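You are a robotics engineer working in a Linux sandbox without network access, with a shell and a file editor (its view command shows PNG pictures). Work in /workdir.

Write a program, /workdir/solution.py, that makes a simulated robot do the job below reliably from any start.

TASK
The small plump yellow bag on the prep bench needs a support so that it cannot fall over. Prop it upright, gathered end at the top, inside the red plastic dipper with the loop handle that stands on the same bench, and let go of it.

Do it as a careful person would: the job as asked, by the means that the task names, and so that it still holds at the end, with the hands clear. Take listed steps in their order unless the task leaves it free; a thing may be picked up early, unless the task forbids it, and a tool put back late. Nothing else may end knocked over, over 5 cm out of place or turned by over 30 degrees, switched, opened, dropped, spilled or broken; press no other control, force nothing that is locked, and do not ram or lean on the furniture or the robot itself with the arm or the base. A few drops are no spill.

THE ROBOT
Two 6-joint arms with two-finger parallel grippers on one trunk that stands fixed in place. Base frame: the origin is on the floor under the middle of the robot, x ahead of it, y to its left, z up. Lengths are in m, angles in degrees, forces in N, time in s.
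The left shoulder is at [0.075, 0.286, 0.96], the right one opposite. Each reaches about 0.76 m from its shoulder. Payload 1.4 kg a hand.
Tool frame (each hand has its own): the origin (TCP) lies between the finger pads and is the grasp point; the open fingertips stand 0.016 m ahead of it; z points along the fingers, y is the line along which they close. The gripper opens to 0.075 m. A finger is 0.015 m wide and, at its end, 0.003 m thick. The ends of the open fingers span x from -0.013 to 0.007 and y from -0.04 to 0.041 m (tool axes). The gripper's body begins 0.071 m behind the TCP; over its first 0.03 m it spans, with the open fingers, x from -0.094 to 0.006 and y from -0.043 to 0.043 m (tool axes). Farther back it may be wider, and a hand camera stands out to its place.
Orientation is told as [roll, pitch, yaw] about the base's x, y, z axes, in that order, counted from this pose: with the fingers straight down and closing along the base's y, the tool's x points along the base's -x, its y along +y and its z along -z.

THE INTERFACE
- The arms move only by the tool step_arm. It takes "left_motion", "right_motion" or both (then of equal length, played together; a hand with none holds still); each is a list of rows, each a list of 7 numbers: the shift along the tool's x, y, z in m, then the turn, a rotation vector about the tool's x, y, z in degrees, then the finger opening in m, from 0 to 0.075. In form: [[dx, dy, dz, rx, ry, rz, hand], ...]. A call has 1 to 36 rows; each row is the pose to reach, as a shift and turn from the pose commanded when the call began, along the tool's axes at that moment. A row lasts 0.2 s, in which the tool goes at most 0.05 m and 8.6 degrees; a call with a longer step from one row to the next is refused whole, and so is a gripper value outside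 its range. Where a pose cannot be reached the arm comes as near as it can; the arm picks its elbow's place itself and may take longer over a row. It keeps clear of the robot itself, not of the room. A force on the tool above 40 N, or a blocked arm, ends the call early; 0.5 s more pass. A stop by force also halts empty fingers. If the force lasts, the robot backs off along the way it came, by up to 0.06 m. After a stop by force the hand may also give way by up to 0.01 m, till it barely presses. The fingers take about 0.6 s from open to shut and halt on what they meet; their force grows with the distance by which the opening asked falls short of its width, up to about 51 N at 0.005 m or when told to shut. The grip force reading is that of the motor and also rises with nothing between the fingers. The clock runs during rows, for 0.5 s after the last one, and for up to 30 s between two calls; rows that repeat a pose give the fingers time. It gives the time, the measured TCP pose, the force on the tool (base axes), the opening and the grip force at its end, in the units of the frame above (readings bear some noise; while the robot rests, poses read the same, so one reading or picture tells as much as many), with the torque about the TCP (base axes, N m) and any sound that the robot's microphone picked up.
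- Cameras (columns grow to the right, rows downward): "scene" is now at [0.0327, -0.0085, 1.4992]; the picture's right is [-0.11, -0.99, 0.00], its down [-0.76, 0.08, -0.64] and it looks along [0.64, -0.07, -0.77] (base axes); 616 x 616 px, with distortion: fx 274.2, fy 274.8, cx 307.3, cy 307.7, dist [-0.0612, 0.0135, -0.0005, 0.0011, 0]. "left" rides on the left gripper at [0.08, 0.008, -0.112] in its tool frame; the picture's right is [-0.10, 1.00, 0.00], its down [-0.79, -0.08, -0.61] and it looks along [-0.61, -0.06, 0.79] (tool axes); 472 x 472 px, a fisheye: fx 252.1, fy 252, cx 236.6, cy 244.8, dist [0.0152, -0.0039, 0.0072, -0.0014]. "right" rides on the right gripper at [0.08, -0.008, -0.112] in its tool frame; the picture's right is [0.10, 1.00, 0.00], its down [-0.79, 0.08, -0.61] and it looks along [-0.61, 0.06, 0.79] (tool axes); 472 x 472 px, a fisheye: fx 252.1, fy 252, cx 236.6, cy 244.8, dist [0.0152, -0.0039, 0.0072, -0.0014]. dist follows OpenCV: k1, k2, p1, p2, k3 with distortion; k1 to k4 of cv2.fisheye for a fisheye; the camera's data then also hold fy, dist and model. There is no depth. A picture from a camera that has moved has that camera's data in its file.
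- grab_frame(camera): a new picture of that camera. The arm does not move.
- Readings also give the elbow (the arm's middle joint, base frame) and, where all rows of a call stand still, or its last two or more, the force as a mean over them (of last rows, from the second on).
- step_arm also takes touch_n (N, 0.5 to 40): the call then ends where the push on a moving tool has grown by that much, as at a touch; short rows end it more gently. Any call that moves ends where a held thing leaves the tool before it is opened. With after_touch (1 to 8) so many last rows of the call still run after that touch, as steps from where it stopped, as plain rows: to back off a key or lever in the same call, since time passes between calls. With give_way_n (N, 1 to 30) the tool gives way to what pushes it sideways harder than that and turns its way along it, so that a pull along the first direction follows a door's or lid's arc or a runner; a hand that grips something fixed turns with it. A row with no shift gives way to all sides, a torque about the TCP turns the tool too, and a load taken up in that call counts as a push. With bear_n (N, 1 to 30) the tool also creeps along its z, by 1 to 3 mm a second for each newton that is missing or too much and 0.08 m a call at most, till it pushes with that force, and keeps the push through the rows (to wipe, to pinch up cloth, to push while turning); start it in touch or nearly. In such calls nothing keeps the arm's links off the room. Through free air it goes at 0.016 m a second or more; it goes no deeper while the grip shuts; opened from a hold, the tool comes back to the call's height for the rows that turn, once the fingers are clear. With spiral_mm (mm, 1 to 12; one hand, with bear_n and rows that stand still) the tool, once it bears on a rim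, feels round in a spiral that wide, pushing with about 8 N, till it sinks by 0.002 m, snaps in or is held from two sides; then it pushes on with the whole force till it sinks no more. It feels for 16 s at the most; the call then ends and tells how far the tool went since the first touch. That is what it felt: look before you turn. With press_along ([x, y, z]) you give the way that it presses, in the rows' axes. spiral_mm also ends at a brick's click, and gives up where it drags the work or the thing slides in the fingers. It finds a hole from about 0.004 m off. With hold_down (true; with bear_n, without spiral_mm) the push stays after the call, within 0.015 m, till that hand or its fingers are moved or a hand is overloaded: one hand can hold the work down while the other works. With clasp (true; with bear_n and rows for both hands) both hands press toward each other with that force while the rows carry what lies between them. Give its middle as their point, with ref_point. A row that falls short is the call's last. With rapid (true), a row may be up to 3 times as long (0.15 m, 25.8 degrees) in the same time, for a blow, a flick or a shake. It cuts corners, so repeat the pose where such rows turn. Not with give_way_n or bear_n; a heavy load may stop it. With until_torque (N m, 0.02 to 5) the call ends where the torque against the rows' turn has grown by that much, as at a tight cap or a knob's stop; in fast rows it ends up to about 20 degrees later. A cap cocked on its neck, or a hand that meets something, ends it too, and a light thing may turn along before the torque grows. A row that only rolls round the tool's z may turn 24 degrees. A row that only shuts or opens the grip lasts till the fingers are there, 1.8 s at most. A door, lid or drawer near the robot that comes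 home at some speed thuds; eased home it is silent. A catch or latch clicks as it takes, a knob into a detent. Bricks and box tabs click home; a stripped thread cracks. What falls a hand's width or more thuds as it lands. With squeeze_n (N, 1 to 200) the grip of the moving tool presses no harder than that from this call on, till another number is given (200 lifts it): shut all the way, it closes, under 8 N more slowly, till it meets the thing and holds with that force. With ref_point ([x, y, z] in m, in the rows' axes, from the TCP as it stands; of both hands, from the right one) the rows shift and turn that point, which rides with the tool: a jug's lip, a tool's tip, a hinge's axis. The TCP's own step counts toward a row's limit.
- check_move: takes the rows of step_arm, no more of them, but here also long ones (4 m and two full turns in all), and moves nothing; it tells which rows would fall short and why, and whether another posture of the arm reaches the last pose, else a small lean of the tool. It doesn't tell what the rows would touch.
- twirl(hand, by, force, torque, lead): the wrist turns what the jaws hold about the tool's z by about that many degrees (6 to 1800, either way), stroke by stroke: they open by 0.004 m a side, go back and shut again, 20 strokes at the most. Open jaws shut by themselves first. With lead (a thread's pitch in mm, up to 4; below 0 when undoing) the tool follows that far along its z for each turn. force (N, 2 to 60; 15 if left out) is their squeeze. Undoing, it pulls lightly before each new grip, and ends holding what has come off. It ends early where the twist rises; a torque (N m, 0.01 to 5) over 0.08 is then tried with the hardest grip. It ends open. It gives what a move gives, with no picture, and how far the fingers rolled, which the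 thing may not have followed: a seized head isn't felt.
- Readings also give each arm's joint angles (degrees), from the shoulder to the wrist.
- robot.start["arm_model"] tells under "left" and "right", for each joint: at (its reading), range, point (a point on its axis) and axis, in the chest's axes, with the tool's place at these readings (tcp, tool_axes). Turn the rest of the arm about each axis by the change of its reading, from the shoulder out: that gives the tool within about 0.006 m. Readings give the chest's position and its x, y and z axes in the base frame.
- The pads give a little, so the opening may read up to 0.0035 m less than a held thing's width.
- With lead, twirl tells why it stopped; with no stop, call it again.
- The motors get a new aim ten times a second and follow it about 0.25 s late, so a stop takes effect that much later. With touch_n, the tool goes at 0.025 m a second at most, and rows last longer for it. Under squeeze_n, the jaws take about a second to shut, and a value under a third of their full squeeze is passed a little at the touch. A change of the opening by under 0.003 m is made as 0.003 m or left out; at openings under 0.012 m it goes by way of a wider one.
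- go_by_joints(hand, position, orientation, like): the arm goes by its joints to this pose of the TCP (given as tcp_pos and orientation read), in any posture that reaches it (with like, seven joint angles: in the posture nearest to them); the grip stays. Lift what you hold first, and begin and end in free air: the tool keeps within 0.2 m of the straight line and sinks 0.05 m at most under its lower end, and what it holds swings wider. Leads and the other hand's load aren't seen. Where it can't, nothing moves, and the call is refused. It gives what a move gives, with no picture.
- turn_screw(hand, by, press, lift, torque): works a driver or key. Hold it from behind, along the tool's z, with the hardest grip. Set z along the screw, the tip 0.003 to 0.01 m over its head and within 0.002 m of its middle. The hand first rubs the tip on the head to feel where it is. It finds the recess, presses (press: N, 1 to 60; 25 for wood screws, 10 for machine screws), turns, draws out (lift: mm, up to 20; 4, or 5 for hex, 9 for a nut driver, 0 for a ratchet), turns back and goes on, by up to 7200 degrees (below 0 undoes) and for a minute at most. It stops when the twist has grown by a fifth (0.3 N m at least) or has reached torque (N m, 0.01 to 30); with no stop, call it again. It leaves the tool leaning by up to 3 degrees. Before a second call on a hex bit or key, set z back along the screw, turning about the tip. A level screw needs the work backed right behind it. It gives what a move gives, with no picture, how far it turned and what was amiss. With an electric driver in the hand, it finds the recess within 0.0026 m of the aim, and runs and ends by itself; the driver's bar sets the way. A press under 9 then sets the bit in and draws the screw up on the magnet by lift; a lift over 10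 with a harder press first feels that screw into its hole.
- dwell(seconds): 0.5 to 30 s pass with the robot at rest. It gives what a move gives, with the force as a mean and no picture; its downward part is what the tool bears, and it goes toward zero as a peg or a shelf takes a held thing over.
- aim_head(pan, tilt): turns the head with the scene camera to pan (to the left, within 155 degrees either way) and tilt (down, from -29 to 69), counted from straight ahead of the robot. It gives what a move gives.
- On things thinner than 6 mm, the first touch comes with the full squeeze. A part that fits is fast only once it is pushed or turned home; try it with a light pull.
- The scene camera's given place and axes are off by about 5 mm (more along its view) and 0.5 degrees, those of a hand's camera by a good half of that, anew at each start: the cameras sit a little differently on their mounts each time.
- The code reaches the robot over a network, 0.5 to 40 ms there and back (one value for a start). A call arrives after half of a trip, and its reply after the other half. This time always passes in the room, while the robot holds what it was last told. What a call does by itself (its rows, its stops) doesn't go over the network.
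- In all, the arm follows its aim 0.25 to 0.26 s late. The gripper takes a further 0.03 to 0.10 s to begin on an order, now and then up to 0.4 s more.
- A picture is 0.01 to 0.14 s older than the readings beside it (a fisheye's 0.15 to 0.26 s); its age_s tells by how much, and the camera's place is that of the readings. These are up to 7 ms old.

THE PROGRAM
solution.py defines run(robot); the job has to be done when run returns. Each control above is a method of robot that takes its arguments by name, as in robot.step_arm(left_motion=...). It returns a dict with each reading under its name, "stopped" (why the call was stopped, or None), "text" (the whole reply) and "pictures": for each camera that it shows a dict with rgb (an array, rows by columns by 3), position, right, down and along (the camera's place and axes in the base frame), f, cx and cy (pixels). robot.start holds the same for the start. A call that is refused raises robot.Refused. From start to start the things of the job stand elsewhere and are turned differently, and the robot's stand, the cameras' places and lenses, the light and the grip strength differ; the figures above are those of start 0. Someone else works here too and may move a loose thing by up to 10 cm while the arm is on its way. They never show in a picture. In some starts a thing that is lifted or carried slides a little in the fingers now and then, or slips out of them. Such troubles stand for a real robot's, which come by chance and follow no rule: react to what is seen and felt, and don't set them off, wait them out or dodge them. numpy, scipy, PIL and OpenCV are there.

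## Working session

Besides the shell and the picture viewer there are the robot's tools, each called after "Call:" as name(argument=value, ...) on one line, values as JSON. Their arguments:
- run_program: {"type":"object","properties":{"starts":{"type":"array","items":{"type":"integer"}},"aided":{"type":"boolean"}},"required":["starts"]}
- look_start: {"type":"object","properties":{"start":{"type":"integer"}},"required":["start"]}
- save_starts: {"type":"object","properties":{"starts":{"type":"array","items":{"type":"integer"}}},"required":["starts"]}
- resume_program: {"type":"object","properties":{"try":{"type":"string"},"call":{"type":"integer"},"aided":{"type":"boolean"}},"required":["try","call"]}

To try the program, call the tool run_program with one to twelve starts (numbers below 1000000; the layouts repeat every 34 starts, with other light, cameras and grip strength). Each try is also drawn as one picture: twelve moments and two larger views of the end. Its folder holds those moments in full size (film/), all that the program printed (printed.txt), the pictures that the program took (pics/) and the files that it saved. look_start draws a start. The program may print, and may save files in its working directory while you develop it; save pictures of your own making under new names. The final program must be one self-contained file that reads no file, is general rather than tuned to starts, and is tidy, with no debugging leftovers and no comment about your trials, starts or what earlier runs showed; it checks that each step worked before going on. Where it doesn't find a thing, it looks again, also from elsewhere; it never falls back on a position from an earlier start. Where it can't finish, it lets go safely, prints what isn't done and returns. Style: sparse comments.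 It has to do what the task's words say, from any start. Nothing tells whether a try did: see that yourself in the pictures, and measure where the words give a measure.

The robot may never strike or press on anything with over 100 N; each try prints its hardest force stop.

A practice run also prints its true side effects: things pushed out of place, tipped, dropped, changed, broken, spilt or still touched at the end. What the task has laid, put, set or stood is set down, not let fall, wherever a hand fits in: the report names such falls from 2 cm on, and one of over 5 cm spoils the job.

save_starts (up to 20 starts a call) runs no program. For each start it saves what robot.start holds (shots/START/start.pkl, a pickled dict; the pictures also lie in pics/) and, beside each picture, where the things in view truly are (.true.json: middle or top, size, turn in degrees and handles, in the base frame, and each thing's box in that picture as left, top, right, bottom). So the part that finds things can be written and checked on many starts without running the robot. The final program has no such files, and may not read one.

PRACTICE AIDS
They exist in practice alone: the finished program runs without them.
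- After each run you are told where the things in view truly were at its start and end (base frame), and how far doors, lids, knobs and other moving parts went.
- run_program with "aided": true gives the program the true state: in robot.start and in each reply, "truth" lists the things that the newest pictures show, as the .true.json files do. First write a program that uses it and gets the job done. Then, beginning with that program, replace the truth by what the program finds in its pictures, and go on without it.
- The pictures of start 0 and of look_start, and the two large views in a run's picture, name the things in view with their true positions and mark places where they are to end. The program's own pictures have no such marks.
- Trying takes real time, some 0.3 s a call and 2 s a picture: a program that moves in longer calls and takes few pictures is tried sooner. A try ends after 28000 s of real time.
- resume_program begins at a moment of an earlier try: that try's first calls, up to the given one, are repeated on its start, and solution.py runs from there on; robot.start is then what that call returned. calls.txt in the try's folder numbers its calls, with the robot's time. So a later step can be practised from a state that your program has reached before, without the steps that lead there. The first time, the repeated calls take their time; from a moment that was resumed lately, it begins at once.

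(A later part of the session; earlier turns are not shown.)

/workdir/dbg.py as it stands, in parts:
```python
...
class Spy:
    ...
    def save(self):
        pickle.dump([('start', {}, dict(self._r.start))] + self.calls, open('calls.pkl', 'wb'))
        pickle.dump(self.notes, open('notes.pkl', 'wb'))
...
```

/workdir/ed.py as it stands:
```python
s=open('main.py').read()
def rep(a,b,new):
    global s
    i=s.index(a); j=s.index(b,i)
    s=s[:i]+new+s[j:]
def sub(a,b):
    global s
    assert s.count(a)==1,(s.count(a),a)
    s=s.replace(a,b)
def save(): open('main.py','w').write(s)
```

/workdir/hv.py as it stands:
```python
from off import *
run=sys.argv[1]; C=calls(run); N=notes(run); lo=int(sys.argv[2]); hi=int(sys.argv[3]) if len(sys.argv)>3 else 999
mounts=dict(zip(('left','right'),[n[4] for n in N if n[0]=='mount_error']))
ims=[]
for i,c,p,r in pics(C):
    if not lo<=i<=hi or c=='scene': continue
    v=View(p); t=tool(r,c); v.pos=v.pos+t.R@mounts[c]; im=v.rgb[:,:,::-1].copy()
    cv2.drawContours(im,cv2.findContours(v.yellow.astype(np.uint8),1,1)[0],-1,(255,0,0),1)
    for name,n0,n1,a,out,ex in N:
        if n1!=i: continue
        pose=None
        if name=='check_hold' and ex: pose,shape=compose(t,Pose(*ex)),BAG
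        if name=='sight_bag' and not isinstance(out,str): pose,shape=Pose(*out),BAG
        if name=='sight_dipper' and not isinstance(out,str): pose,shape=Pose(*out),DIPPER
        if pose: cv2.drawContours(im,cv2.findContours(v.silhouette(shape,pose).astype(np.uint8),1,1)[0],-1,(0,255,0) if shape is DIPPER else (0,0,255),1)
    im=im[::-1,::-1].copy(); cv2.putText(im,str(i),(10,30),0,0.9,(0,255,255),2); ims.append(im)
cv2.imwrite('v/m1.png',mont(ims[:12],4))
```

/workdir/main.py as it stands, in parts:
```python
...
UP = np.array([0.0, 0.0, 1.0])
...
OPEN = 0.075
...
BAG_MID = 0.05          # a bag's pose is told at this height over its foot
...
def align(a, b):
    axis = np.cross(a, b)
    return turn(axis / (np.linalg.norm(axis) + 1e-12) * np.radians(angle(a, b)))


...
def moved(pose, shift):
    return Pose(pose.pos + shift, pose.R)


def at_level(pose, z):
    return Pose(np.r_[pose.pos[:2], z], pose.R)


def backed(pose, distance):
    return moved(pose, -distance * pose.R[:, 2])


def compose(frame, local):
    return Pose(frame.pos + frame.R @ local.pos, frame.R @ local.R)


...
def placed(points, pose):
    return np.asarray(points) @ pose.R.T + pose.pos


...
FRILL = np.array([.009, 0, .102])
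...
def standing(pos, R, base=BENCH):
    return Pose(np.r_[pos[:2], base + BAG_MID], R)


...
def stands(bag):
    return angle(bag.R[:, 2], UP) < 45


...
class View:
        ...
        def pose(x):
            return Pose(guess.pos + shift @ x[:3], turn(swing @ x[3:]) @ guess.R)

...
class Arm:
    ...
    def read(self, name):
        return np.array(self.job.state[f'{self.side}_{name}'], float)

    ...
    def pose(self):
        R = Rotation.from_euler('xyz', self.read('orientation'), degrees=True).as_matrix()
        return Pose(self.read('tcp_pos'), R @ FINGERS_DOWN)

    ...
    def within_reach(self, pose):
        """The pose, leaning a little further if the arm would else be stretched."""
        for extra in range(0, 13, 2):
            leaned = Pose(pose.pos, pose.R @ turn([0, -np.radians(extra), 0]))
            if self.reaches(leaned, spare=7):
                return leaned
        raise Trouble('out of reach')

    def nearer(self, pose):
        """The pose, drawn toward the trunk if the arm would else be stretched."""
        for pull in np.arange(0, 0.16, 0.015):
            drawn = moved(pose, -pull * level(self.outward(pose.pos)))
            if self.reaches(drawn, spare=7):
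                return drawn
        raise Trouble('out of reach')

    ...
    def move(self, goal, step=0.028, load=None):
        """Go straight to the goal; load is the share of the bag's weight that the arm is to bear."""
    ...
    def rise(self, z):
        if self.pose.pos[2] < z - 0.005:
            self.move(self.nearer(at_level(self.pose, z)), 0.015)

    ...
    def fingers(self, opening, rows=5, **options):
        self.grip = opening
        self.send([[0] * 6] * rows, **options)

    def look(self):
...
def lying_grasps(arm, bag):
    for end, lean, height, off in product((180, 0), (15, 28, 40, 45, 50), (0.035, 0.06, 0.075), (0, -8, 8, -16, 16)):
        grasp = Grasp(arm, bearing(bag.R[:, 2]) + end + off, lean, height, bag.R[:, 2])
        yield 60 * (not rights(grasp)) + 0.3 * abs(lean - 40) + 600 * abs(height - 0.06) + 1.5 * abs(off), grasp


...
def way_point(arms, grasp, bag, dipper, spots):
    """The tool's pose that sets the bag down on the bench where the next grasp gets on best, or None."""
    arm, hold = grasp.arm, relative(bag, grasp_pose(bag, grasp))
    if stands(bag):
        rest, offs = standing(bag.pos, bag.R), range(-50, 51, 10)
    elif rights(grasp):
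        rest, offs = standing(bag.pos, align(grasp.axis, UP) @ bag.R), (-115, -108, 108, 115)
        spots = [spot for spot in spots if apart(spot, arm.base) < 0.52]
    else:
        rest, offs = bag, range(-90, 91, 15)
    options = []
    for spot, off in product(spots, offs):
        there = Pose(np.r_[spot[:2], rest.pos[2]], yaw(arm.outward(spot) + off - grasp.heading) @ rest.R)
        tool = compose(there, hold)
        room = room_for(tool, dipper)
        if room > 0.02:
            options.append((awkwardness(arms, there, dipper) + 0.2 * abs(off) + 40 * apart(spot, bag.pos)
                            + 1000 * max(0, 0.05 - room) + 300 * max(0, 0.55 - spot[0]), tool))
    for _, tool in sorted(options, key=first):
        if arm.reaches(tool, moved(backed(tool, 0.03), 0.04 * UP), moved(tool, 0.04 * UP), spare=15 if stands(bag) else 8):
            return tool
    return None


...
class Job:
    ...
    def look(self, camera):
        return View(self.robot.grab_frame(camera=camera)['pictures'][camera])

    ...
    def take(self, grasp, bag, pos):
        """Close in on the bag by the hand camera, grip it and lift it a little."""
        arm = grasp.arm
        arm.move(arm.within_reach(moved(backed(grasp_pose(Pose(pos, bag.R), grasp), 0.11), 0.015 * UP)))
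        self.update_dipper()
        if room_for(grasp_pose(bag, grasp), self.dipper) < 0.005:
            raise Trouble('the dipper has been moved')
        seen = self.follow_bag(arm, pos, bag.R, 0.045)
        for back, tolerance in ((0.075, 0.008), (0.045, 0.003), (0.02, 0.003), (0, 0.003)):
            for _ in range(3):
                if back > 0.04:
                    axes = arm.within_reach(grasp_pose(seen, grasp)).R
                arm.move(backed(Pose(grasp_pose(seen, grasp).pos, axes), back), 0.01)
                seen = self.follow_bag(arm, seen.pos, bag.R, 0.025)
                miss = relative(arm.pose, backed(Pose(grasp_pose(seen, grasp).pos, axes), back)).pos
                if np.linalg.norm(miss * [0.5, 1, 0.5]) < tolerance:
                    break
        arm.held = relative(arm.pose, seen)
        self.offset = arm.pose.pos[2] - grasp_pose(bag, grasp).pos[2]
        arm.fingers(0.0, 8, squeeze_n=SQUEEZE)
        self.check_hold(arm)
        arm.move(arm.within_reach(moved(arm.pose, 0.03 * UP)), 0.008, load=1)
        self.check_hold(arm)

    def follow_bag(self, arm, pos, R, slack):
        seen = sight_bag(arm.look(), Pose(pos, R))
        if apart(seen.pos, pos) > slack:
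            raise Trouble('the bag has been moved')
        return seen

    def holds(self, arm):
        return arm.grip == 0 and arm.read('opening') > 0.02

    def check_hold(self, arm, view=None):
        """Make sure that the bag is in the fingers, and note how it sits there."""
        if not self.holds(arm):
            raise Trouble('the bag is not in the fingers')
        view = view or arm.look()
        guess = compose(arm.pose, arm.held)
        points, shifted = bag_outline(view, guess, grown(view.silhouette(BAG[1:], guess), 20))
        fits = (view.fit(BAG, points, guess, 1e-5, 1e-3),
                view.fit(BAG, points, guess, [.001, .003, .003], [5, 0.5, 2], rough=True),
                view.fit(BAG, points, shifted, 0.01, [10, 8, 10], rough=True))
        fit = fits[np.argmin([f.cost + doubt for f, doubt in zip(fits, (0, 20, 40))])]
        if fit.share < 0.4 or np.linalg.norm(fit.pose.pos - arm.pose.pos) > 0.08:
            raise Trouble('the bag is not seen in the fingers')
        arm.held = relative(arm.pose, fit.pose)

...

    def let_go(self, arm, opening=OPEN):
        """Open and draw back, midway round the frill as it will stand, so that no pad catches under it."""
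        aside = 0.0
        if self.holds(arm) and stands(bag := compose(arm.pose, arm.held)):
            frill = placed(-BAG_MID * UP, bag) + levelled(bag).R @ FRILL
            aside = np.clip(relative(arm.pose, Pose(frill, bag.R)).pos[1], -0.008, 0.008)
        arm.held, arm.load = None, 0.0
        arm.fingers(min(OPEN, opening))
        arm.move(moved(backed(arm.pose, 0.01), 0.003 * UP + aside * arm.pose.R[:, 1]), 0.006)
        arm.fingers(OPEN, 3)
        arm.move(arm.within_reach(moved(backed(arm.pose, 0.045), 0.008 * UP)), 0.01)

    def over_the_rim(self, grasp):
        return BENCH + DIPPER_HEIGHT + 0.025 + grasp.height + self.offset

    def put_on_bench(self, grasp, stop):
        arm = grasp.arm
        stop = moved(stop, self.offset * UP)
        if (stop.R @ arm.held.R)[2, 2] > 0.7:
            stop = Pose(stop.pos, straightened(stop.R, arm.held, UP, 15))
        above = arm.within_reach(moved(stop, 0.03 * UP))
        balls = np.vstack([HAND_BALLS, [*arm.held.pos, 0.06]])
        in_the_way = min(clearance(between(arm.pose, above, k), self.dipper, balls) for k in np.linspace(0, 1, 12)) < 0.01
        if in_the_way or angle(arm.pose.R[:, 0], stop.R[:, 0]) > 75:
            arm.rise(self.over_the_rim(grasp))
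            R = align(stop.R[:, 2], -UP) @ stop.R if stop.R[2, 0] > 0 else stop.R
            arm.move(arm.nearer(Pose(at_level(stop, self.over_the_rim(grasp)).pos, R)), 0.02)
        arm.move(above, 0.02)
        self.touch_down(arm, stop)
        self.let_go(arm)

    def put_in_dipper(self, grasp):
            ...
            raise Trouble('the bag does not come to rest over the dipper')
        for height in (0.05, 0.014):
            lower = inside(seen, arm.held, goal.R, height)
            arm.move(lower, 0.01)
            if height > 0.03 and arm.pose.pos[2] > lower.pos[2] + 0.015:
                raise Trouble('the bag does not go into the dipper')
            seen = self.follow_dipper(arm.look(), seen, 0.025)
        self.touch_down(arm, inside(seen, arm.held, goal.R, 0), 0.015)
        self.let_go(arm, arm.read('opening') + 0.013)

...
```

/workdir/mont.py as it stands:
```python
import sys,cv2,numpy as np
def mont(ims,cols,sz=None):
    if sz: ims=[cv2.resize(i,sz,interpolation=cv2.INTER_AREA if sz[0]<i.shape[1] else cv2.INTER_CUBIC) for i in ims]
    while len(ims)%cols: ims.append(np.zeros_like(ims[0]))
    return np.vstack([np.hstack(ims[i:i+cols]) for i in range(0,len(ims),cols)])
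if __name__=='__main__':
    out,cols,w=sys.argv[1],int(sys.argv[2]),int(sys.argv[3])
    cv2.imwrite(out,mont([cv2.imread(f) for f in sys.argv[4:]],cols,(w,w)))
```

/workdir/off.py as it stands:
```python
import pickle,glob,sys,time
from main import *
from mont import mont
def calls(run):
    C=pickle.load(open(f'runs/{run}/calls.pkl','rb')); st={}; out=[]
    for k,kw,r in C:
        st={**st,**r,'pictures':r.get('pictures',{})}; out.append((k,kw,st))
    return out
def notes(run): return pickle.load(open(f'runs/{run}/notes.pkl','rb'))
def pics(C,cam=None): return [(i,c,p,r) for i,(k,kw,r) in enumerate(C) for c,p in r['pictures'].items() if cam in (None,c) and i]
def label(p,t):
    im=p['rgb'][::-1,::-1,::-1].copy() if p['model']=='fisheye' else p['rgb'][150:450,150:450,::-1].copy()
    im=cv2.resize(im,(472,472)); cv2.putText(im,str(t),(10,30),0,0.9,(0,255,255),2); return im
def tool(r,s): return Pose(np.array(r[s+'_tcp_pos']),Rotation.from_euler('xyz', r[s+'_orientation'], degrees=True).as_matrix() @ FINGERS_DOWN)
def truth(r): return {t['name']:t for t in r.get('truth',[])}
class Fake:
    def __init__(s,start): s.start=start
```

Call:
resume_program(try="013_start0", call=47, aided=true)

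```text
start 0: the program ran to its end; ended at 79 s after 10 calls; force stops 0; side effects: none; picture: runs/017_start0/film.png
truly, at the start (base frame, m): mung bean packet middle [0.534, -0.179, 0.857], turned -66.0 degrees; water dipper middle [0.532, 0.145, 0.845], turned 138.0 degrees
truly, at the end (base frame, m): mung bean packet middle [0.553, 0.122, 0.861], turned -39.0 degrees; dipper top [0.547, 0.127, 0.804], turned 138.0 degrees; water dipper middle [0.529, 0.143, 0.845], turned 138.0 degrees
truly, parts that move: spoon drawer slides from 0 (shut) to 315 (open) mm: 0 at the start, 0 to 0 on the way, 0 at the end; utensil drawer slides from 0 (shut) to 315 (open) mm: 0 at the start, 0 to 0 on the way, 0 at the end
[-0.0022 -0.0003 -0.012 ] [-0.004   0.0015 -0.0073] [('mung', [0.555, 0.124, 0.862], -39.0, 1), ('wate', [0.532, 0.144, 0.845], 137.0, 0)]
[-0.0058  0.0004 -0.0505] [-0.0015  0.0008 -0.0006] [('mung', [0.553, 0.122, 0.861], -39.0, 0), ('wate', [0.529, 0.143, 0.845], 138.0, 0)]
[-0.0325  0.0023 -0.1012] [-0.0002  0.0006  0.0006] [('mung', [0.553, 0.122, 0.861], -39.0, 0), ('wate', [0.529, 0.143, 0.845], 138.0, 0)]
[ 0.1331  0.2137 -0.1828] [-0.0008 -0.0005 -0.0004] [('mung', [0.553, 0.122, 0.861], -39.0, 0), ('wate', [0.529, 0.143, 0.845], 138.0, 0)]
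```

```bash
cd /workdir && cat > e.py <<'E'
from ed import *
rep('    def let_go(self','    def over_the_rim','''    def let_go(self, arm, opening=OPEN, up=UP):
        """Open and draw back, midway round the frill as it will stand, so that no pad catches under it."""
        aside = 0.0
        if self.holds(arm) and stands(bag := compose(arm.pose, arm.held)):
            frill = placed(-BAG_MID * UP, bag) + align(bag.R[:, 2], up) @ bag.R @ FRILL
            aside = np.clip((frill - arm.pose.pos) @ arm.pose.R[:, 1], -0.006, 0.006)
        arm.held, arm.load = None, 0.0
        loose = moved(backed(arm.pose, 0.003), 0.009 * UP + aside * arm.pose.R[:, 1])
        arm.fingers(min(OPEN, opening))
        for _ in range(2):
            if arm.pose.pos[2] < loose.pos[2] - 0.003:
                arm.move(loose, 0.006)
        arm.fingers(OPEN, 3)
        arm.move(arm.within_reach(moved(backed(arm.pose, 0.045), 0.008 * UP)), 0.01)

''')
sub("self.let_go(arm, arm.read('opening') + 0.013)","self.let_go(arm, arm.read('opening') + 0.013, seen.R[:, 2])")
save()
E
python3 e.py; cat > res.py <<'E'

import pickle as _p
_init = Job.__init__
def _init2(self, robot):
    if 'arm_model' not in robot.start:
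        robot.start.update(arm_model=_p.loads(%r))
    _init(self, robot)
Job.__init__ = _init2
E
python3 - <<'E'
from off import *
for s in (2,6,9,14,15,19): 
    m=calls(f'011_start{s}')[0][2]; print(m['arm_model']['right']['tcp'], m['chest position'])
E
cat > x6.py <<'E'
E
cat main.py dbg.py > solution.py
```

```text
[0.2794, -0.1815, 0.0413] [0.0002, 0.0, 0.96]
[0.3247, -0.2233, 0.041] [0.0002, -0.0001, 0.96]
[0.3057, -0.1439, 0.045] [0.0, 0.0001, 0.9599]
[0.3121, -0.2389, 0.0633] [-0.0001, 0.0, 0.96]
[0.2335, -0.4934, 0.0396] [0.0001, -0.0001, 0.9599]
[0.3299, -0.2166, 0.0401] [-0.0002, 0.0, 0.96]
```

Call:
resume_program(try="011_start6", call=33, aided=true)

```text
start 6: the program ran to its end; ended at 208 s after 119 calls; force stops 0; side effects: none; picture: runs/018_start6/film.png
truly, at the start (base frame, m): mung bean packet middle [0.626, -0.229, 0.857], turned -127.0 degrees; water dipper middle [0.565, 0.104, 0.845], turned -71.0 degrees
truly, at the end (base frame, m): mung bean packet middle [0.566, 0.118, 0.861], turned -7.0 degrees; dipper top [0.557, 0.127, 0.804], turned -71.0 degrees; water dipper middle [0.565, 0.104, 0.845], turned -71.0 degrees
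truly, parts that move: spoon drawer slides from 0 (shut) to 315 (open) mm: 0 at the start, 0 to 0 on the way, 0 at the end; utensil drawer slides from 0 (shut) to 315 (open) mm: 0 at the start, 0 to 0 on the way, 0 at the end; chopstick drawer slides from 0 (shut) to 315 (open) mm: 0 at the start, 0 to 0 on the way, 0 at the end
7 plan lies 152 [ 0.49 -0.04] left h 332 l 40 0.06 askew 90 [0.55 0.28 0.86]
23 round TROUBLE the bag does not look as expected
30 plan lies 152 [ 0.49 -0.04] left h 332 l 40 0.06 askew 90 [0.55 0.28 0.86]
67 round TROUBLE the bag is not seen in the fingers
73 plan stands [0.55 0.29] left h 19 l 45 0.076 askew 13 None
inspect 1.1
```

```bash
cd /workdir && python3 show.py 018_start6 0 73 | cut -c1-170; python3 hv.py 018_start6 4 46
```

```text
1 mount_error [1.5 0.6 0.6]
2 mount_error [-0.3  0.6 -0.3]
3 find_dipper [559 125 890] yaw -70 tilt 0.0>0 | ([0.557, 0.127, 0.804], -71.0)
3 find_bag ['[493 -42 829] yaw -121 tilt 90.0>149', '[458 -33 852] yaw -75 tilt 0.0>0'] | ([0.489, -0.037, 0.825], -126.0, 96)
4 t51 move r [407 -93 965] h31 l52 err [-3. -2. -4.] 1d Fz 0.9 op 0.0749 
6 t53 move r [ 444 -129  965] h61 l52 err [1. 0. 2.] 1d Fz -1.5 op 0.0749 
7 best_turn (59.38, '[493 -42 829] yaw -121 tilt 90.0>149') | ([0.489, -0.037, 0.825], -126.0, 96)
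7 best_turn (273.03, '[458 -33 852] yaw 30 tilt 0.0>0') | ([0.489, -0.037, 0.825], -126.0, 96)
7 sight_bag [496 -35 825] yaw -118 tilt 93.1>152 | ([0.489, -0.037, 0.825], -126.0, 96)
8 t56 move r [ 418 -177 1010] h61 l53 err [0. 0. 0.] 0d Fz -2.5 op 0.0749 
9 t60 move r [ 330 -430 1040] h0 l10 err [-0. -1.  0.] 0d Fz -2.9 op 0.0749 
10 t64 move l [422  -4 943] h-28 l40 err [-1. -0.  1.] 0d Fz -1.5 op 0.0749 
11 find_dipper None | None
12 sight_bag [495 -51 842] yaw -125 tilt 90.6>145 | ([0.489, -0.037, 0.825], -126.0, 96)
13 t67 move l [447 -17 899] h-35 l41 err [ 0. -1.  2.] 0d Fz 0.7 op 0.0749 
14 sight_bag [494 -49 842] yaw -129 tilt 90.7>141 | ([0.489, -0.037, 0.825], -126.0, 96)
15 t68 move l [463 -25 876] h-39 l41 err [-0. -0. -1.] 0d Fz 0.1 op 0.0749 
16 sight_bag [494 -50 841] yaw -129 tilt 91.7>141 | ([0.489, -0.037, 0.825], -126.0, 96)
17 t70 move l [476 -36 856] h-39 l41 err [ 1. -1.  2.] 0d Fz 0.4 op 0.0749 
18 sight_bag [493 -51 839] yaw -130 tilt 91.6>140 | ([0.489, -0.037, 0.825], -126.0, 96)
19 t71 move l [485 -44 839] h-39 l41 err [-2.  1. -1.] 0d Fz 0.6 op 0.0749 
20 sight_bag [488 -51 840] yaw -133 tilt 90.7>137 | ([0.489, -0.037, 0.825], -126.0, 96)
21 t73 move l [481 -45 840] h-39 l41 err [ 2. -0. -1.] 0d Fz -0.2 op 0.0749 
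22 sight_bag EXC the bag does not look as expected | ([0.489, -0.037, 0.825], -126.0, 96)
22 take EXC the bag does not look as expected
23 round EXC the bag does not look as expected 
24 t76 move l [ 447  -17 1000] h-39 l40 err [-0.  1. -3.] 1d Fz -1.6 op 0.0749 
25 t81 move l [ 330  430 1040] h0 l10 err [-2. -1. -2.] 1d Fz -1.9 op 0.0749 
26 find_dipper [558 125 890] yaw -70 tilt 0.0>0 | ([0.557, 0.127, 0.804], -71.0)
26 find_bag ['[493 -42 829] yaw -121 tilt 90.0>149', '[457 -32 852] yaw -73 tilt 0.0>0'] | ([0.489, -0.037, 0.825], -126.0, 96)
27 t85 move r [407 -93 965] h31 l52 err [ 1.  1. -2.] 0d Fz 2.2 op 0.0749 
29 t87 move r [ 444 -129  965] h61 l52 err [-0. -0.  1.] 0d Fz -0.8 op 0.0749 
30 best_turn (57.59, '[493 -42 829] yaw -121 tilt 90.0>149') | ([0.489, -0.037, 0.825], -126.0, 96)
30 best_turn (269.9, '[457 -32 852] yaw 30 tilt 0.0>0') | ([0.489, -0.037, 0.825], -126.0, 96)
30 sight_bag [496 -34 825] yaw -118 tilt 92.8>152 | ([0.489, -0.037, 0.825], -126.0, 96)
31 t90 move r [ 417 -178 1010] h61 l52 err [-0.  1.  1.] 0d Fz -2.4 op 0.0749 
32 t94 move r [ 330 -430 1040] h0 l10 err [ 1. -2. -2.] 0d Fz -2.0 op 0.0749 
33 t99 move l [422  -4 943] h-28 l40 err [0. 0. 0.] 0d Fz 0.2 op 0.0749 
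34 find_dipper None | ([0.557, 0.127, 0.804], -71.0)
35 sight_bag [496 -51 842] yaw -125 tilt 90.6>145 | ([0.489, -0.037, 0.825], -126.0, 96)
36 t101 move l [448 -18 899] h-35 l41 err [ 0. -1.  1.] 0d Fz -0.8 op 0.0749 
37 sight_bag [494 -49 843] yaw -129 tilt 90.8>141 | ([0.489, -0.037, 0.825], -126.0, 96)
38 t102 move l [463 -25 876] h-39 l41 err [ 1. -1.  1.] 1d Fz 0.8 op 0.0749 
39 sight_bag [494 -50 841] yaw -129 tilt 91.6>140 | ([0.489, -0.037, 0.825], -126.0, 96)
40 t104 move l [476 -36 856] h-39 l41 err [-1.  1. -1.] 0d Fz -0.5 op 0.0749 
41 sight_bag [492 -51 840] yaw -130 tilt 91.7>140 | ([0.489, -0.037, 0.825], -126.0, 96)
42 t106 move l [484 -45 839] h-39 l41 err [-2. -1. -1.] 0d Fz 0.5 op 0.0749 
43 sight_bag [488 -51 840] yaw -132 tilt 90.9>138 | ([0.489, -0.037, 0.825], -126.0, 96)
45 check_hold EXC the bag is not seen in the fingers None | ([0.488, -0.039, 0.825], -126.0, 95)
45 take EXC the bag is not seen in the fingers
47 find_dipper None | ([0.557, 0.127, 0.804], -71.0)
48 t113 move l [484 -48 985] h-39 l41 err [ -5.   4. -18.] 3d Fz -3.2 op 0.0595 
49 t120 move l [430 285 985] h-253 l-0 err [ 2. -2.  1.] 1d Fz -3.7 op 0.0595 
50 t123 move l [550 280 900] h-254 l-50 err [ 3. -0. -3.] 2d Fz -0.4 op 0.0595 
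51 t124 move l [550 280 893] h-254 l-50 err [-2.  0. -1.] 0d Fz 0.2 op 0.0595 
52 t126 move l [550 280 888] h-254 l-50 err [ 1. -0.  2.] 0d Fz -1.7 op 0.0595 
53 t127 move l [550 280 886] h-254 l-50 err [-1. -0. -4.] 1d Fz -1.3 op 0.0595 
54 t128 move l [550 280 878] h-254 l-50 err [-0.  0.  0.] 0d Fz -0.6 op 0.0595 
55 t129 move l [550 280 874] h-254 l-50 err [-1. -1.  1.] 0d Fz -0.9 op 0.0595 
56 t130 move l [550 280 871] h-254 l-50 err [1. 0. 0.] 0d Fz -1.0 op 0.0595 
57 t131 move l [550 280 868] h-254 l-50 err [1. 0. 1.] 0d Fz -0.6 op 0.0595 
58 t132 move l [550 280 865] h-254 l-50 err [-1. -1. -2.] 0d Fz -1.4 op 0.0595 
59 t133 move l [550 280 859] h-254 l-50 err [1. 0. 3.] 0d Fz 0.1 op 0.0595 
60 t134 move l [550 280 858] h-254 l-50 err [2. 1. 4.] 1d Fz 0.0 op 0.0595 
61 t136 move l [550 280 858] h-254 l-50 err [-1. -1.  3.] 1d Fz 2.0 op 0.0595 
62 t137 move l [550 280 857] h-254 l-50 err [ 1. -1.  4.] 1d Fz 1.1 op 0.0595 
63 touch_down None ([0.558, 0.277, 0.86], 47.0, 13)
65 t140 move l [556 283 871] h-254 l-52 err [-0. -2.  0.] 0d Fz 1.6 op 0.0749 
67 t143 move l [548 316 908] h-254 l-51 err [1. 1. 0.] 0d Fz 0.4 op 0.0749 
67 let_go None 
67 round EXC the bag is not seen in the fingers 
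69 find_dipper [559 125 890] yaw -70 tilt 0.0>0 | None
69 find_bag ['[550 287 851] yaw 37 tilt 0.0>0', '[585 307 828] yaw -67 tilt 90.0>-157'] | ([0.545, 0.285, 0.857], 33.0, 0)
70 t148 move l [450 290 965] h-1 l52 err [-1. -1.  3.] 1d Fz 2.1 op 0.0749 
72 t150 move l [464 339 965] h-31 l52 err [ 1.  1. -0.] 0d Fz 1.1 op 0.0749 
73 best_turn (62.57, '[550 287 851] yaw 30 tilt 0.0>0') | ([0.545, 0.285, 0.857], 33.0, 0)
73 best_turn (287.8, '[585 307 828] yaw 113 tilt 90.0>-157') | ([0.545, 0.285, 0.857], 33.0, 0)
73 sight_bag [553 291 856] yaw 32 tilt 4.4>-123 | ([0.545, 0.285, 0.857], 33.0, 0)
```

View /workdir/v/m1.png

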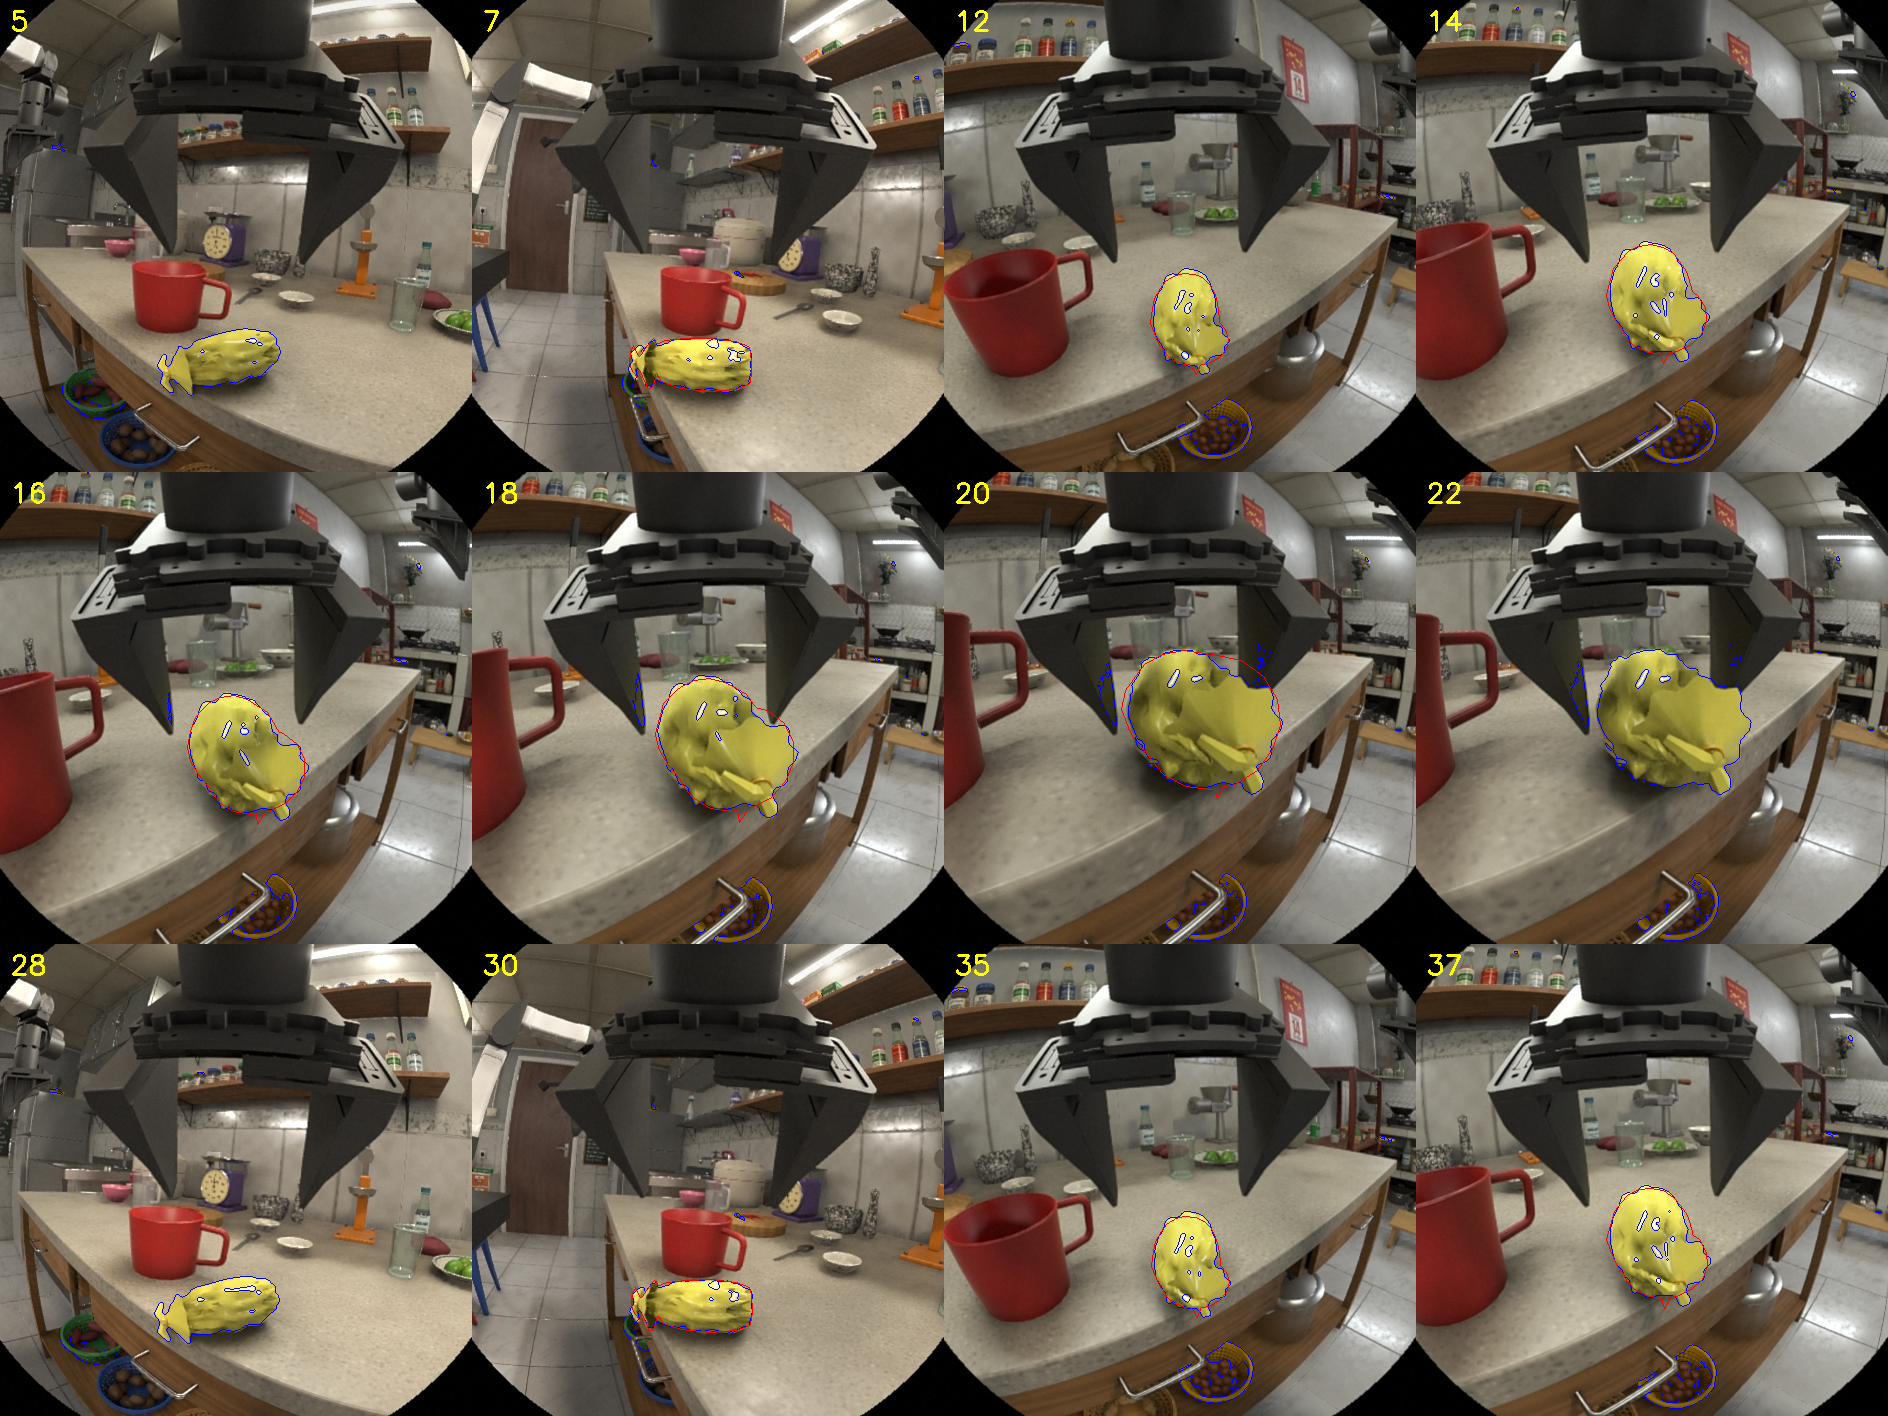

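```bash
cd /workdir && cat > e.py <<'E'
from ed import *
sub('''                seen = self.follow_bag(arm, seen.pos, bag.R, 0.025)
''','''                if back or stands(bag):
                    seen = self.follow_bag(arm, seen.pos, bag.R, 0.025)
''')
sub('''        view = view or arm.look()
        guess = compose(arm.pose, arm.held)
''','''        guess = compose(arm.pose, arm.held)
        if not stands(guess):
            return
        view = view or arm.look()
''')
sub("if (stop.R @ arm.held.R)[2, 2] > 0.7:","if grasp.axis is UP:")
sub('''        rest, offs = standing(bag.pos, align(grasp.axis, UP) @ bag.R), (-115, -108, 108, 115)
''','''        past_upright = UP - 0.14 * grasp.axis   # makes up for the wrist's droop
        rest, offs = standing(bag.pos, align(grasp.axis, past_upright) @ bag.R), (-115, -108, 108, 115)
''')
sub("self.move(self.nearer(at_level(self.pose, z)), 0.015)","self.move(self.nearer(at_level(self.pose, z)), 0.015, load=1)")
sub("0.3 * abs(lean - 40)","0.3 * abs(lean - 45)")
save()
E
python3 e.py; cat main.py dbg.py > solution.py; for s in 2 4 8 9 14 15 18 19; do echo $s $(tail -2 runs/011_start$s/calls.txt|head -1); done
```

```text
2 33 48.0 s step_arm
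4 35 49.6 s step_arm
8 33 49.4 s step_arm
9 37 58.3 s step_arm
14 33 46.7 s step_arm
15 35 48.3 s step_arm
18 33 48.7 s step_arm
19 37 52.5 s step_arm
```

Call:
resume_program(try="011_start14", call=33, aided=true)

```text
start 14: the program ran to its end; ended at 130 s after 45 calls; force stops 0; side effects: none; picture: runs/019_start14/film.png
truly, at the start (base frame, m): mung bean packet middle [0.645, -0.189, 0.857], turned 40.0 degrees; water dipper middle [0.607, 0.114, 0.845], turned 90.0 degrees
truly, at the end (base frame, m): mung bean packet middle [0.707, -0.025, 0.825], turned -31.0 degrees; dipper top [0.607, 0.091, 0.804], turned 90.0 degrees
truly, parts that move: spoon drawer slides from 0 (shut) to 315 (open) mm: 0 at the start, 0 to 0 on the way, 0 at the end; utensil drawer slides from 0 (shut) to 315 (open) mm: 0 at the start, 0 to 0 on the way, 0 at the end
7 round TROUBLE no hand can take the bag where it is
14 round TROUBLE no hand can take the bag where it is
21 round TROUBLE no hand can take the bag where it is
28 round TROUBLE no hand can take the bag where it is
35 round TROUBLE no hand can take the bag where it is
42 round TROUBLE no hand can take the bag where it is
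Not done: the bag does not stand upright in the dipper; no hand can take the bag where it is.
```

Call:
resume_program(try="011_start15", call=35, aided=true)

```text
start 15: the program ran to its end; ended at 237 s after 142 calls; force stops 0; side effects: none; picture: runs/020_start15/film.png
truly, at the start (base frame, m): mung bean packet middle [0.653, -0.203, 0.857], turned -124.0 degrees; dipper top [0.525, 0.103, 0.804], turned 28.0 degrees; water dipper middle [0.546, 0.114, 0.845], turned 28.0 degrees
truly, at the end (base frame, m): mung bean packet middle [0.533, 0.099, 0.861], turned -30.0 degrees; dipper top [0.525, 0.103, 0.804], turned 28.0 degrees; water dipper middle [0.546, 0.114, 0.845], turned 28.0 degrees
truly, parts that move: spoon drawer slides from 0 (shut) to 315 (open) mm: 0 at the start, 0 to 0 on the way, 0 at the end; utensil drawer slides from 0 (shut) to 315 (open) mm: 0 at the start, 0 to 0 on the way, 0 at the end
7 plan lies -118 [ 0.58 -0.27] right h 62 l 45 0.06 askew 90 [ 0.55 -0.14  0.86]
24 put_on_bench TROUBLE the right arm was stopped: stopped in row 4 (right hand): the held thing left the tool; the commanded pose is now the measured one
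24 round TROUBLE the right arm was stopped: stopped in row 4 (right hand): the held thing left the tool; the commanded pose is now the measured one
48 plan lies -119 [ 0.58 -0.27] right h 61 l 45 0.06 askew 90 [ 0.55 -0.14  0.86]
92 plan stands [ 0.56 -0.13] left h -41 l 50 0.077 askew 4 None
inspect 0.7
```

Call:
resume_program(try="011_start2", call=33, aided=true)

```text
start 2: the program ran to its end; ended at 229 s after 137 calls; force stops 0; side effects: dipper was pushed out of place; picture: runs/021_start2/film.png
truly, at the start (base frame, m): mung bean packet middle [0.631, -0.185, 0.857], turned -25.0 degrees; water dipper middle [0.522, 0.07, 0.845], turned -77.0 degrees
truly, at the end (base frame, m): mung bean packet middle [0.511, 0.121, 0.861], turned 134.0 degrees; dipper top [0.504, 0.126, 0.804], turned -40.0 degrees; water dipper middle [0.523, 0.111, 0.845], turned -40.0 degrees
truly, parts that move: spoon drawer slides from 0 (shut) to 315 (open) mm: 0 at the start, 0 to 0 on the way, 0 at the end; utensil drawer slides from 0 (shut) to 315 (open) mm: 0 at the start, 0 to 0 on the way, 0 at the end; chopstick drawer slides from 0 (shut) to 315 (open) mm: 0 at the start, 0 to 0 on the way, 0 at the end
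7 plan lies -1 [0.47 0.01] left h -1 l 50 0.06 askew 90 [ 0.56 -0.15  0.83]
23 round TROUBLE the bag does not look as expected
30 plan lies 0 [0.48 0.01] left h 0 l 45 0.06 askew 90 [ 0.53 -0.15  0.83]
40 round TROUBLE the bag does not look as expected
47 plan lies 179 [0.48 0.01] left h 359 l 45 0.075 askew 90 [0.55 0.31 0.87]
89 plan stands [0.54 0.3 ] left h -5 l 45 0.076 askew 15 None
inspect 3.4
```

Call:
resume_program(try="011_start8", call=33, aided=true)

```text
start 8: the program ran to its end; ended at 124 s after 45 calls; force stops 0; side effects: none; picture: runs/022_start8/film.png
truly, at the start (base frame, m): mung bean packet middle [0.623, -0.154, 0.857], turned -165.0 degrees; water dipper middle [0.534, 0.113, 0.845], turned 148.0 degrees
truly, at the end (base frame, m): mung bean packet middle [0.582, 0.04, 0.825], turned 94.0 degrees; dipper top [0.553, 0.128, 0.804], turned 159.0 degrees; water dipper middle [0.53, 0.136, 0.845], turned 159.0 degrees
truly, parts that move: spoon drawer slides from 0 (shut) to 315 (open) mm: 0 at the start, 0 to 0 on the way, 0 at the end; utensil drawer slides from 0 (shut) to 315 (open) mm: 0 at the start, 0 to 0 on the way, 0 at the end
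7 round TROUBLE the hand camera does not see the bag
14 round TROUBLE the hand camera does not see the bag
21 round TROUBLE the hand camera does not see the bag
28 round TROUBLE the hand camera does not see the bag
35 round TROUBLE the hand camera does not see the bag
42 round TROUBLE the hand camera does not see the bag
Not done: the bag does not stand upright in the dipper; the hand camera does not see the bag.
```

```bash
cd /workdir && python3 show.py 020_start15 6 92 | cut -c1-150 | grep -v "err \[.*\] [01]d Fz" ; echo; python3 show.py 021_start2 0 48 | cut -c1-150; python3 show.py 022_start8 0 8 | cut -c1-150;  python3 hv.py 021_start2 4 46
```

```text
7 best_turn (76.73, '[ 576 -272  828] yaw 150 tilt 90.0>-120') | ([0.57, -0.291, 0.825], 153.0, 92)
7 sight_bag [ 580 -285  829] yaw 152 tilt 92.3>-118 | ([0.57, -0.291, 0.825], 153.0, 92)
9 find_dipper [533 113 888] yaw 30 tilt 0.0>0 | ([0.525, 0.103, 0.804], 28.0)
10 sight_bag [ 577 -286  828] yaw 154 tilt 89.8>-116 | ([0.57, -0.291, 0.825], 153.0, 92)
12 sight_bag [ 575 -284  830] yaw 155 tilt 89.6>-115 | ([0.57, -0.291, 0.825], 153.0, 92)
14 sight_bag [ 576 -282  829] yaw 155 tilt 89.9>-115 | ([0.57, -0.291, 0.825], 153.0, 92)
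16 sight_bag [ 573 -284  830] yaw 159 tilt 89.7>-111 | ([0.571, -0.291, 0.825], 153.0, 92)
18 sight_bag [ 573 -285  831] yaw 160 tilt 90.2>-110 | ([0.571, -0.291, 0.825], 153.0, 92)
20 check_hold  (array([-9., -0.,  5.]), '[ 575 -285  832] yaw 160 tilt 89.9>-110') | ([0.57, -0.291, 0.825], 153.0, 92)
21 t70 move r [ 570 -294  859] h65 l44 err [5. 0. 2.] 2d Fz 1.5 op 0.0498 EXC the right arm was stopped: stopped in row 3 (right hand): the held thing
21 take EXC the right arm was stopped: stopped in row 3 (right hand): the held thing left the tool; the commanded pose is now the measured one
23 find_dipper [533 113 888] yaw 30 tilt 0.0>0 | None
24 put_on_bench EXC the right arm was stopped: stopped in row 4 (right hand): the held thing left the tool; the commanded pose is now the measured one
24 round EXC the right arm was stopped: stopped in row 4 (right hand): the held thing left the tool; the commanded pose is now the measured one 
37 touch_down None ([0.576, -0.291, 0.825], 160.0, 92)
41 let_go None 
44 find_dipper [533 113 888] yaw 30 tilt 0.0>0 | None
44 find_bag ['[ 581 -271  829] yaw -25 tilt 90.0>-115'] | ([0.576, -0.291, 0.825], 160.0, 92)
48 best_turn (71.85, '[ 581 -271  829] yaw -25 tilt 90.0>-115') | ([0.576, -0.291, 0.825], 160.0, 92)
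48 sight_bag [ 590 -277  827] yaw -29 tilt 92.2>-119 | ([0.576, -0.291, 0.825], 160.0, 92)
50 find_dipper [533 113 888] yaw 30 tilt 0.0>0 | ([0.525, 0.103, 0.804], 28.0)
51 sight_bag [ 578 -282  829] yaw -33 tilt 89.7>-123 | ([0.576, -0.291, 0.825], 160.0, 92)
53 sight_bag [ 580 -276  829] yaw -33 tilt 90.1>-123 | ([0.576, -0.291, 0.825], 160.0, 92)
55 sight_bag [ 579 -275  829] yaw -34 tilt 90.0>-124 | ([0.576, -0.291, 0.825], 160.0, 92)
57 sight_bag [ 581 -275  830] yaw -36 tilt 90.3>-126 | ([0.576, -0.291, 0.825], 160.0, 92)
59 sight_bag [ 581 -274  829] yaw -35 tilt 90.4>-125 | ([0.576, -0.291, 0.825], 160.0, 92)
61 sight_bag [ 580 -274  829] yaw -35 tilt 90.4>-125 | ([0.576, -0.291, 0.825], 160.0, 92)
63 check_hold  (array([-6.,  0.,  7.]), '[ 583 -275  830] yaw -36 tilt 90.3>-126') | ([0.576, -0.29, 0.825], 160.0, 92)
64 check_hold  (array([-6.,  0.,  7.]), '[ 580 -274  855] yaw -35 tilt 90.0>-125') | ([0.572, -0.289, 0.849], 160.0, 91)
80 touch_down None ([0.55, -0.138, 0.861], -39.0, 12)
85 let_go None 
85 round False 
86 t160 move r [ 330 -430 1040] h0 l10 err [173. 192. -38.] 111d Fz -1.0 op 0.075 EXC out of reach
88 find_dipper [533 113 888] yaw 30 tilt 0.0>0 | ([0.525, 0.103, 0.804], 28.0)
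88 find_bag ['[ 557 -131  850] yaw -55 tilt 0.0>0', '[ 592 -141  828] yaw -116 tilt 90.0>154'] | ([0.551, -0.14, 0.857], -51.0, 0)
92 best_turn (47.27, '[ 557 -131  850] yaw -45 tilt 0.0>0') | ([0.551, -0.14, 0.857], -51.0, 0)
92 best_turn (290.04, '[ 592 -141  828] yaw -92 tilt 90.0>178') | ([0.551, -0.14, 0.857], -51.0, 0)
92 sight_bag [ 556 -136  855] yaw -45 tilt 0.8>-47 | ([0.551, -0.14, 0.857], -51.0, 0)

1 mount_error [ 2.1 -1.5 -0.3]
2 mount_error [-0.6 -0.6  0.3]
3 find_dipper [496 122 889] yaw -40 tilt 0.0>0 | ([0.499, 0.12, 0.804], -41.0)
3 find_bag ['[451  11 853] yaw 38 tilt 0.0>0', '[475  13 828] yaw 87 tilt 90.0>-3'] | ([0.481, 0.011, 0.825], 96.0, 92)
4 t52 move l [370  71 965] h-36 l52 err [ 1. -3.  0.] 1d Fz 1.0 op 0.075 
6 t55 move l [411 103 965] h-66 l52 err [1. 2. 3.] 0d Fz -1.7 op 0.075 
7 best_turn (241.46, '[451  11 853] yaw 105 tilt 0.0>0') | ([0.481, 0.011, 0.825], 96.0, 92)
7 best_turn (109.57, '[475  13 828] yaw 87 tilt 90.0>-3') | ([0.481, 0.011, 0.825], 96.0, 92)
7 sight_bag [476 -21 784] yaw 89 tilt 89.5>-1 | ([0.481, 0.011, 0.825], 96.0, 92)
8 t61 move l [401 -20 870] h-1 l50 err [-0. -0.  0.] 0d Fz -0.1 op 0.075 
9 find_dipper [501 123 886] yaw -40 tilt 0.0>0 | ([0.499, 0.12, 0.804], -41.0)
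10 sight_bag [477  22 822] yaw 94 tilt 90.5>4 | ([0.481, 0.011, 0.825], 96.0, 92)
11 t63 move l [430  19 871] h4 l50 err [-1.  2. -3.] 1d Fz -1.6 op 0.075 
12 sight_bag [492  22 813] yaw 87 tilt 90.6>-3 | ([0.481, 0.011, 0.825], 96.0, 92)
13 t65 move l [445  24 861] h-3 l49 err [ 2. -1.  2.] 1d Fz 1.0 op 0.075 
14 sight_bag [492  21 812] yaw 87 tilt 90.2>-3 | ([0.481, 0.011, 0.825], 96.0, 92)
15 t67 move l [468  22 841] h-3 l50 err [-0. -0. -0.] 1d Fz 0.3 op 0.075 
16 sight_bag [487  18 818] yaw 84 tilt 89.7>-6 | ([0.481, 0.011, 0.825], 96.0, 92)
17 t68 move l [462  21 847] h-6 l50 err [-2.  0. -4.] 0d Fz -2.2 op 0.075 
18 sight_bag [485  15 817] yaw 83 tilt 90.2>-7 | ([0.481, 0.011, 0.825], 96.0, 92)
19 t69 move l [461  18 846] h-7 l50 err [ 1. -0.  3.] 0d Fz -2.0 op 0.075 
20 sight_bag [488  18 816] yaw 84 tilt 90.5>-6 | ([0.481, 0.011, 0.825], 96.0, 92)
21 t71 move l [483  19 829] h-7 l50 err [-0. -3.  4.] 0d Fz 1.2 op 0.075 
22 sight_bag EXC the bag does not look as expected | ([0.481, 0.011, 0.825], 96.0, 92)
22 take EXC the bag does not look as expected
23 round EXC the bag does not look as expected 
24 t74 move l [ 429   23 1000] h-7 l50 err [ 1.  0. -3.] 0d Fz -2.4 op 0.075 
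25 t79 move l [ 330  430 1040] h0 l10 err [-2.  3.  1.] 0d Fz -2.0 op 0.075 
26 find_dipper [496 123 890] yaw -40 tilt 0.0>0 | ([0.5, 0.121, 0.804], -41.0)
26 find_bag ['[452  11 853] yaw 41 tilt 0.0>0', '[475  12 828] yaw 87 tilt 90.0>-3'] | ([0.481, 0.011, 0.825], 96.0, 92)
27 t83 move l [372  71 965] h-36 l52 err [-1. -2. -2.] 1d Fz 1.0 op 0.075 
29 t85 move l [412 103 965] h-66 l52 err [ 1.  0. -0.] 1d Fz -2.0 op 0.075 
30 best_turn (234.37, '[452  11 853] yaw 105 tilt 0.0>0') | ([0.481, 0.011, 0.825], 96.0, 92)
30 best_turn (108.14, '[475  12 828] yaw 87 tilt 90.0>-3') | ([0.481, 0.011, 0.825], 96.0, 92)
30 sight_bag [474 -15 789] yaw 90 tilt 91.0>0 | ([0.481, 0.011, 0.825], 96.0, 92)
31 t92 move l [406 -15 882] h0 l45 err [0. 1. 2.] 1d Fz 0.9 op 0.075 
32 find_dipper None | ([0.5, 0.121, 0.804], -41.0)
33 sight_bag [484  22 819] yaw 88 tilt 91.7>-2 | ([0.481, 0.011, 0.825], 96.0, 92)
34 t94 move l [442  24 873] h-2 l43 err [-1.  0. -1.] 0d Fz 0.7 op 0.075 
35 sight_bag [492  22 812] yaw 87 tilt 90.1>-3 | ([0.481, 0.011, 0.825], 96.0, 92)
36 t96 move l [471  23 844] h-3 l45 err [ 0. -2.  2.] 0d Fz 1.8 op 0.075 
37 sight_bag [490  19 815] yaw 86 tilt 90.5>-4 | ([0.481, 0.011, 0.825], 96.0, 92)
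38 t97 move l [486  20 830] h-3 l45 err [ 0. -2.  2.] 1d Fz 0.6 op 0.075 
39 sight_bag EXC the bag does not look as expected | ([0.481, 0.011, 0.825], 96.0, 92)
39 take EXC the bag does not look as expected
40 round EXC the bag does not look as expected 
41 t101 move l [ 437   21 1000] h-4 l45 err [ 1.  1. -4.] 1d Fz -2.0 op 0.075 
42 t106 move l [ 330  430 1040] h0 l10 err [-1.  2. -3.] 0d Fz -2.1 op 0.075 
43 find_dipper [499 127 890] yaw -40 tilt 0.0>0 | ([0.503, 0.124, 0.804], -40.0)
43 find_bag ['[452  11 853] yaw 37 tilt 0.0>0', '[476  12 828] yaw 87 tilt 90.0>-3'] | ([0.481, 0.011, 0.825], 96.0, 92)
44 t110 move l [372  70 965] h-36 l52 err [-2. -1.  1.] 0d Fz 1.7 op 0.075 
46 t112 move l [412 103 965] h-66 l52 err [ 1. -0. -1.] 1d Fz -1.2 op 0.075 
47 best_turn (254.7, '[452  11 853] yaw 60 tilt 0.0>0') | ([0.481, 0.011, 0.825], 96.0, 92)
47 best_turn (106.09, '[476  12 828] yaw -93 tilt 90.0>177') | ([0.481, 0.011, 0.825], 96.0, 92)
47 sight_bag [481   2 798] yaw -91 tilt 90.4>179 | ([0.481, 0.011, 0.825], 96.0, 92)
48 t118 move l [378   4 891] h-1 l45 err [0. 0. 1.] 1d Fz -0.8 op 0.075 
1 mount_error [-1.5  0.6  2.1]
2 mount_error [-3.6 -1.2  0.3]
3 find_dipper [565 123 889] yaw 160 tilt 0.0>0 | ([0.553, 0.128, 0.804], 159.0)
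3 find_bag ['[571  30 852] yaw 146 tilt 0.0>0', '[593  33 827] yaw 84 tilt 90.0>-6'] | ([0.582, 0.04, 0.825], 94.0, 92)
4 t54 move l [483  77 965] h-28 l52 err [-1. -1.  2.] 1d Fz -1.4 op 0.0749 
6 t56 move l [518 115 965] h-58 l52 err [0. 0. 0.] 1d Fz -2.7 op 0.0749 
7 best_turn EXC the hand camera does not see the bag | ([0.582, 0.04, 0.825], 94.0, 92)
7 study EXC the hand camera does not see the bag
7 round EXC the hand camera does not see the bag 
8 t58 move l [ 488  162 1008] h-58 l53 err [-1.  1.  1.] 0d Fz 1.3 op 0.0749 
```

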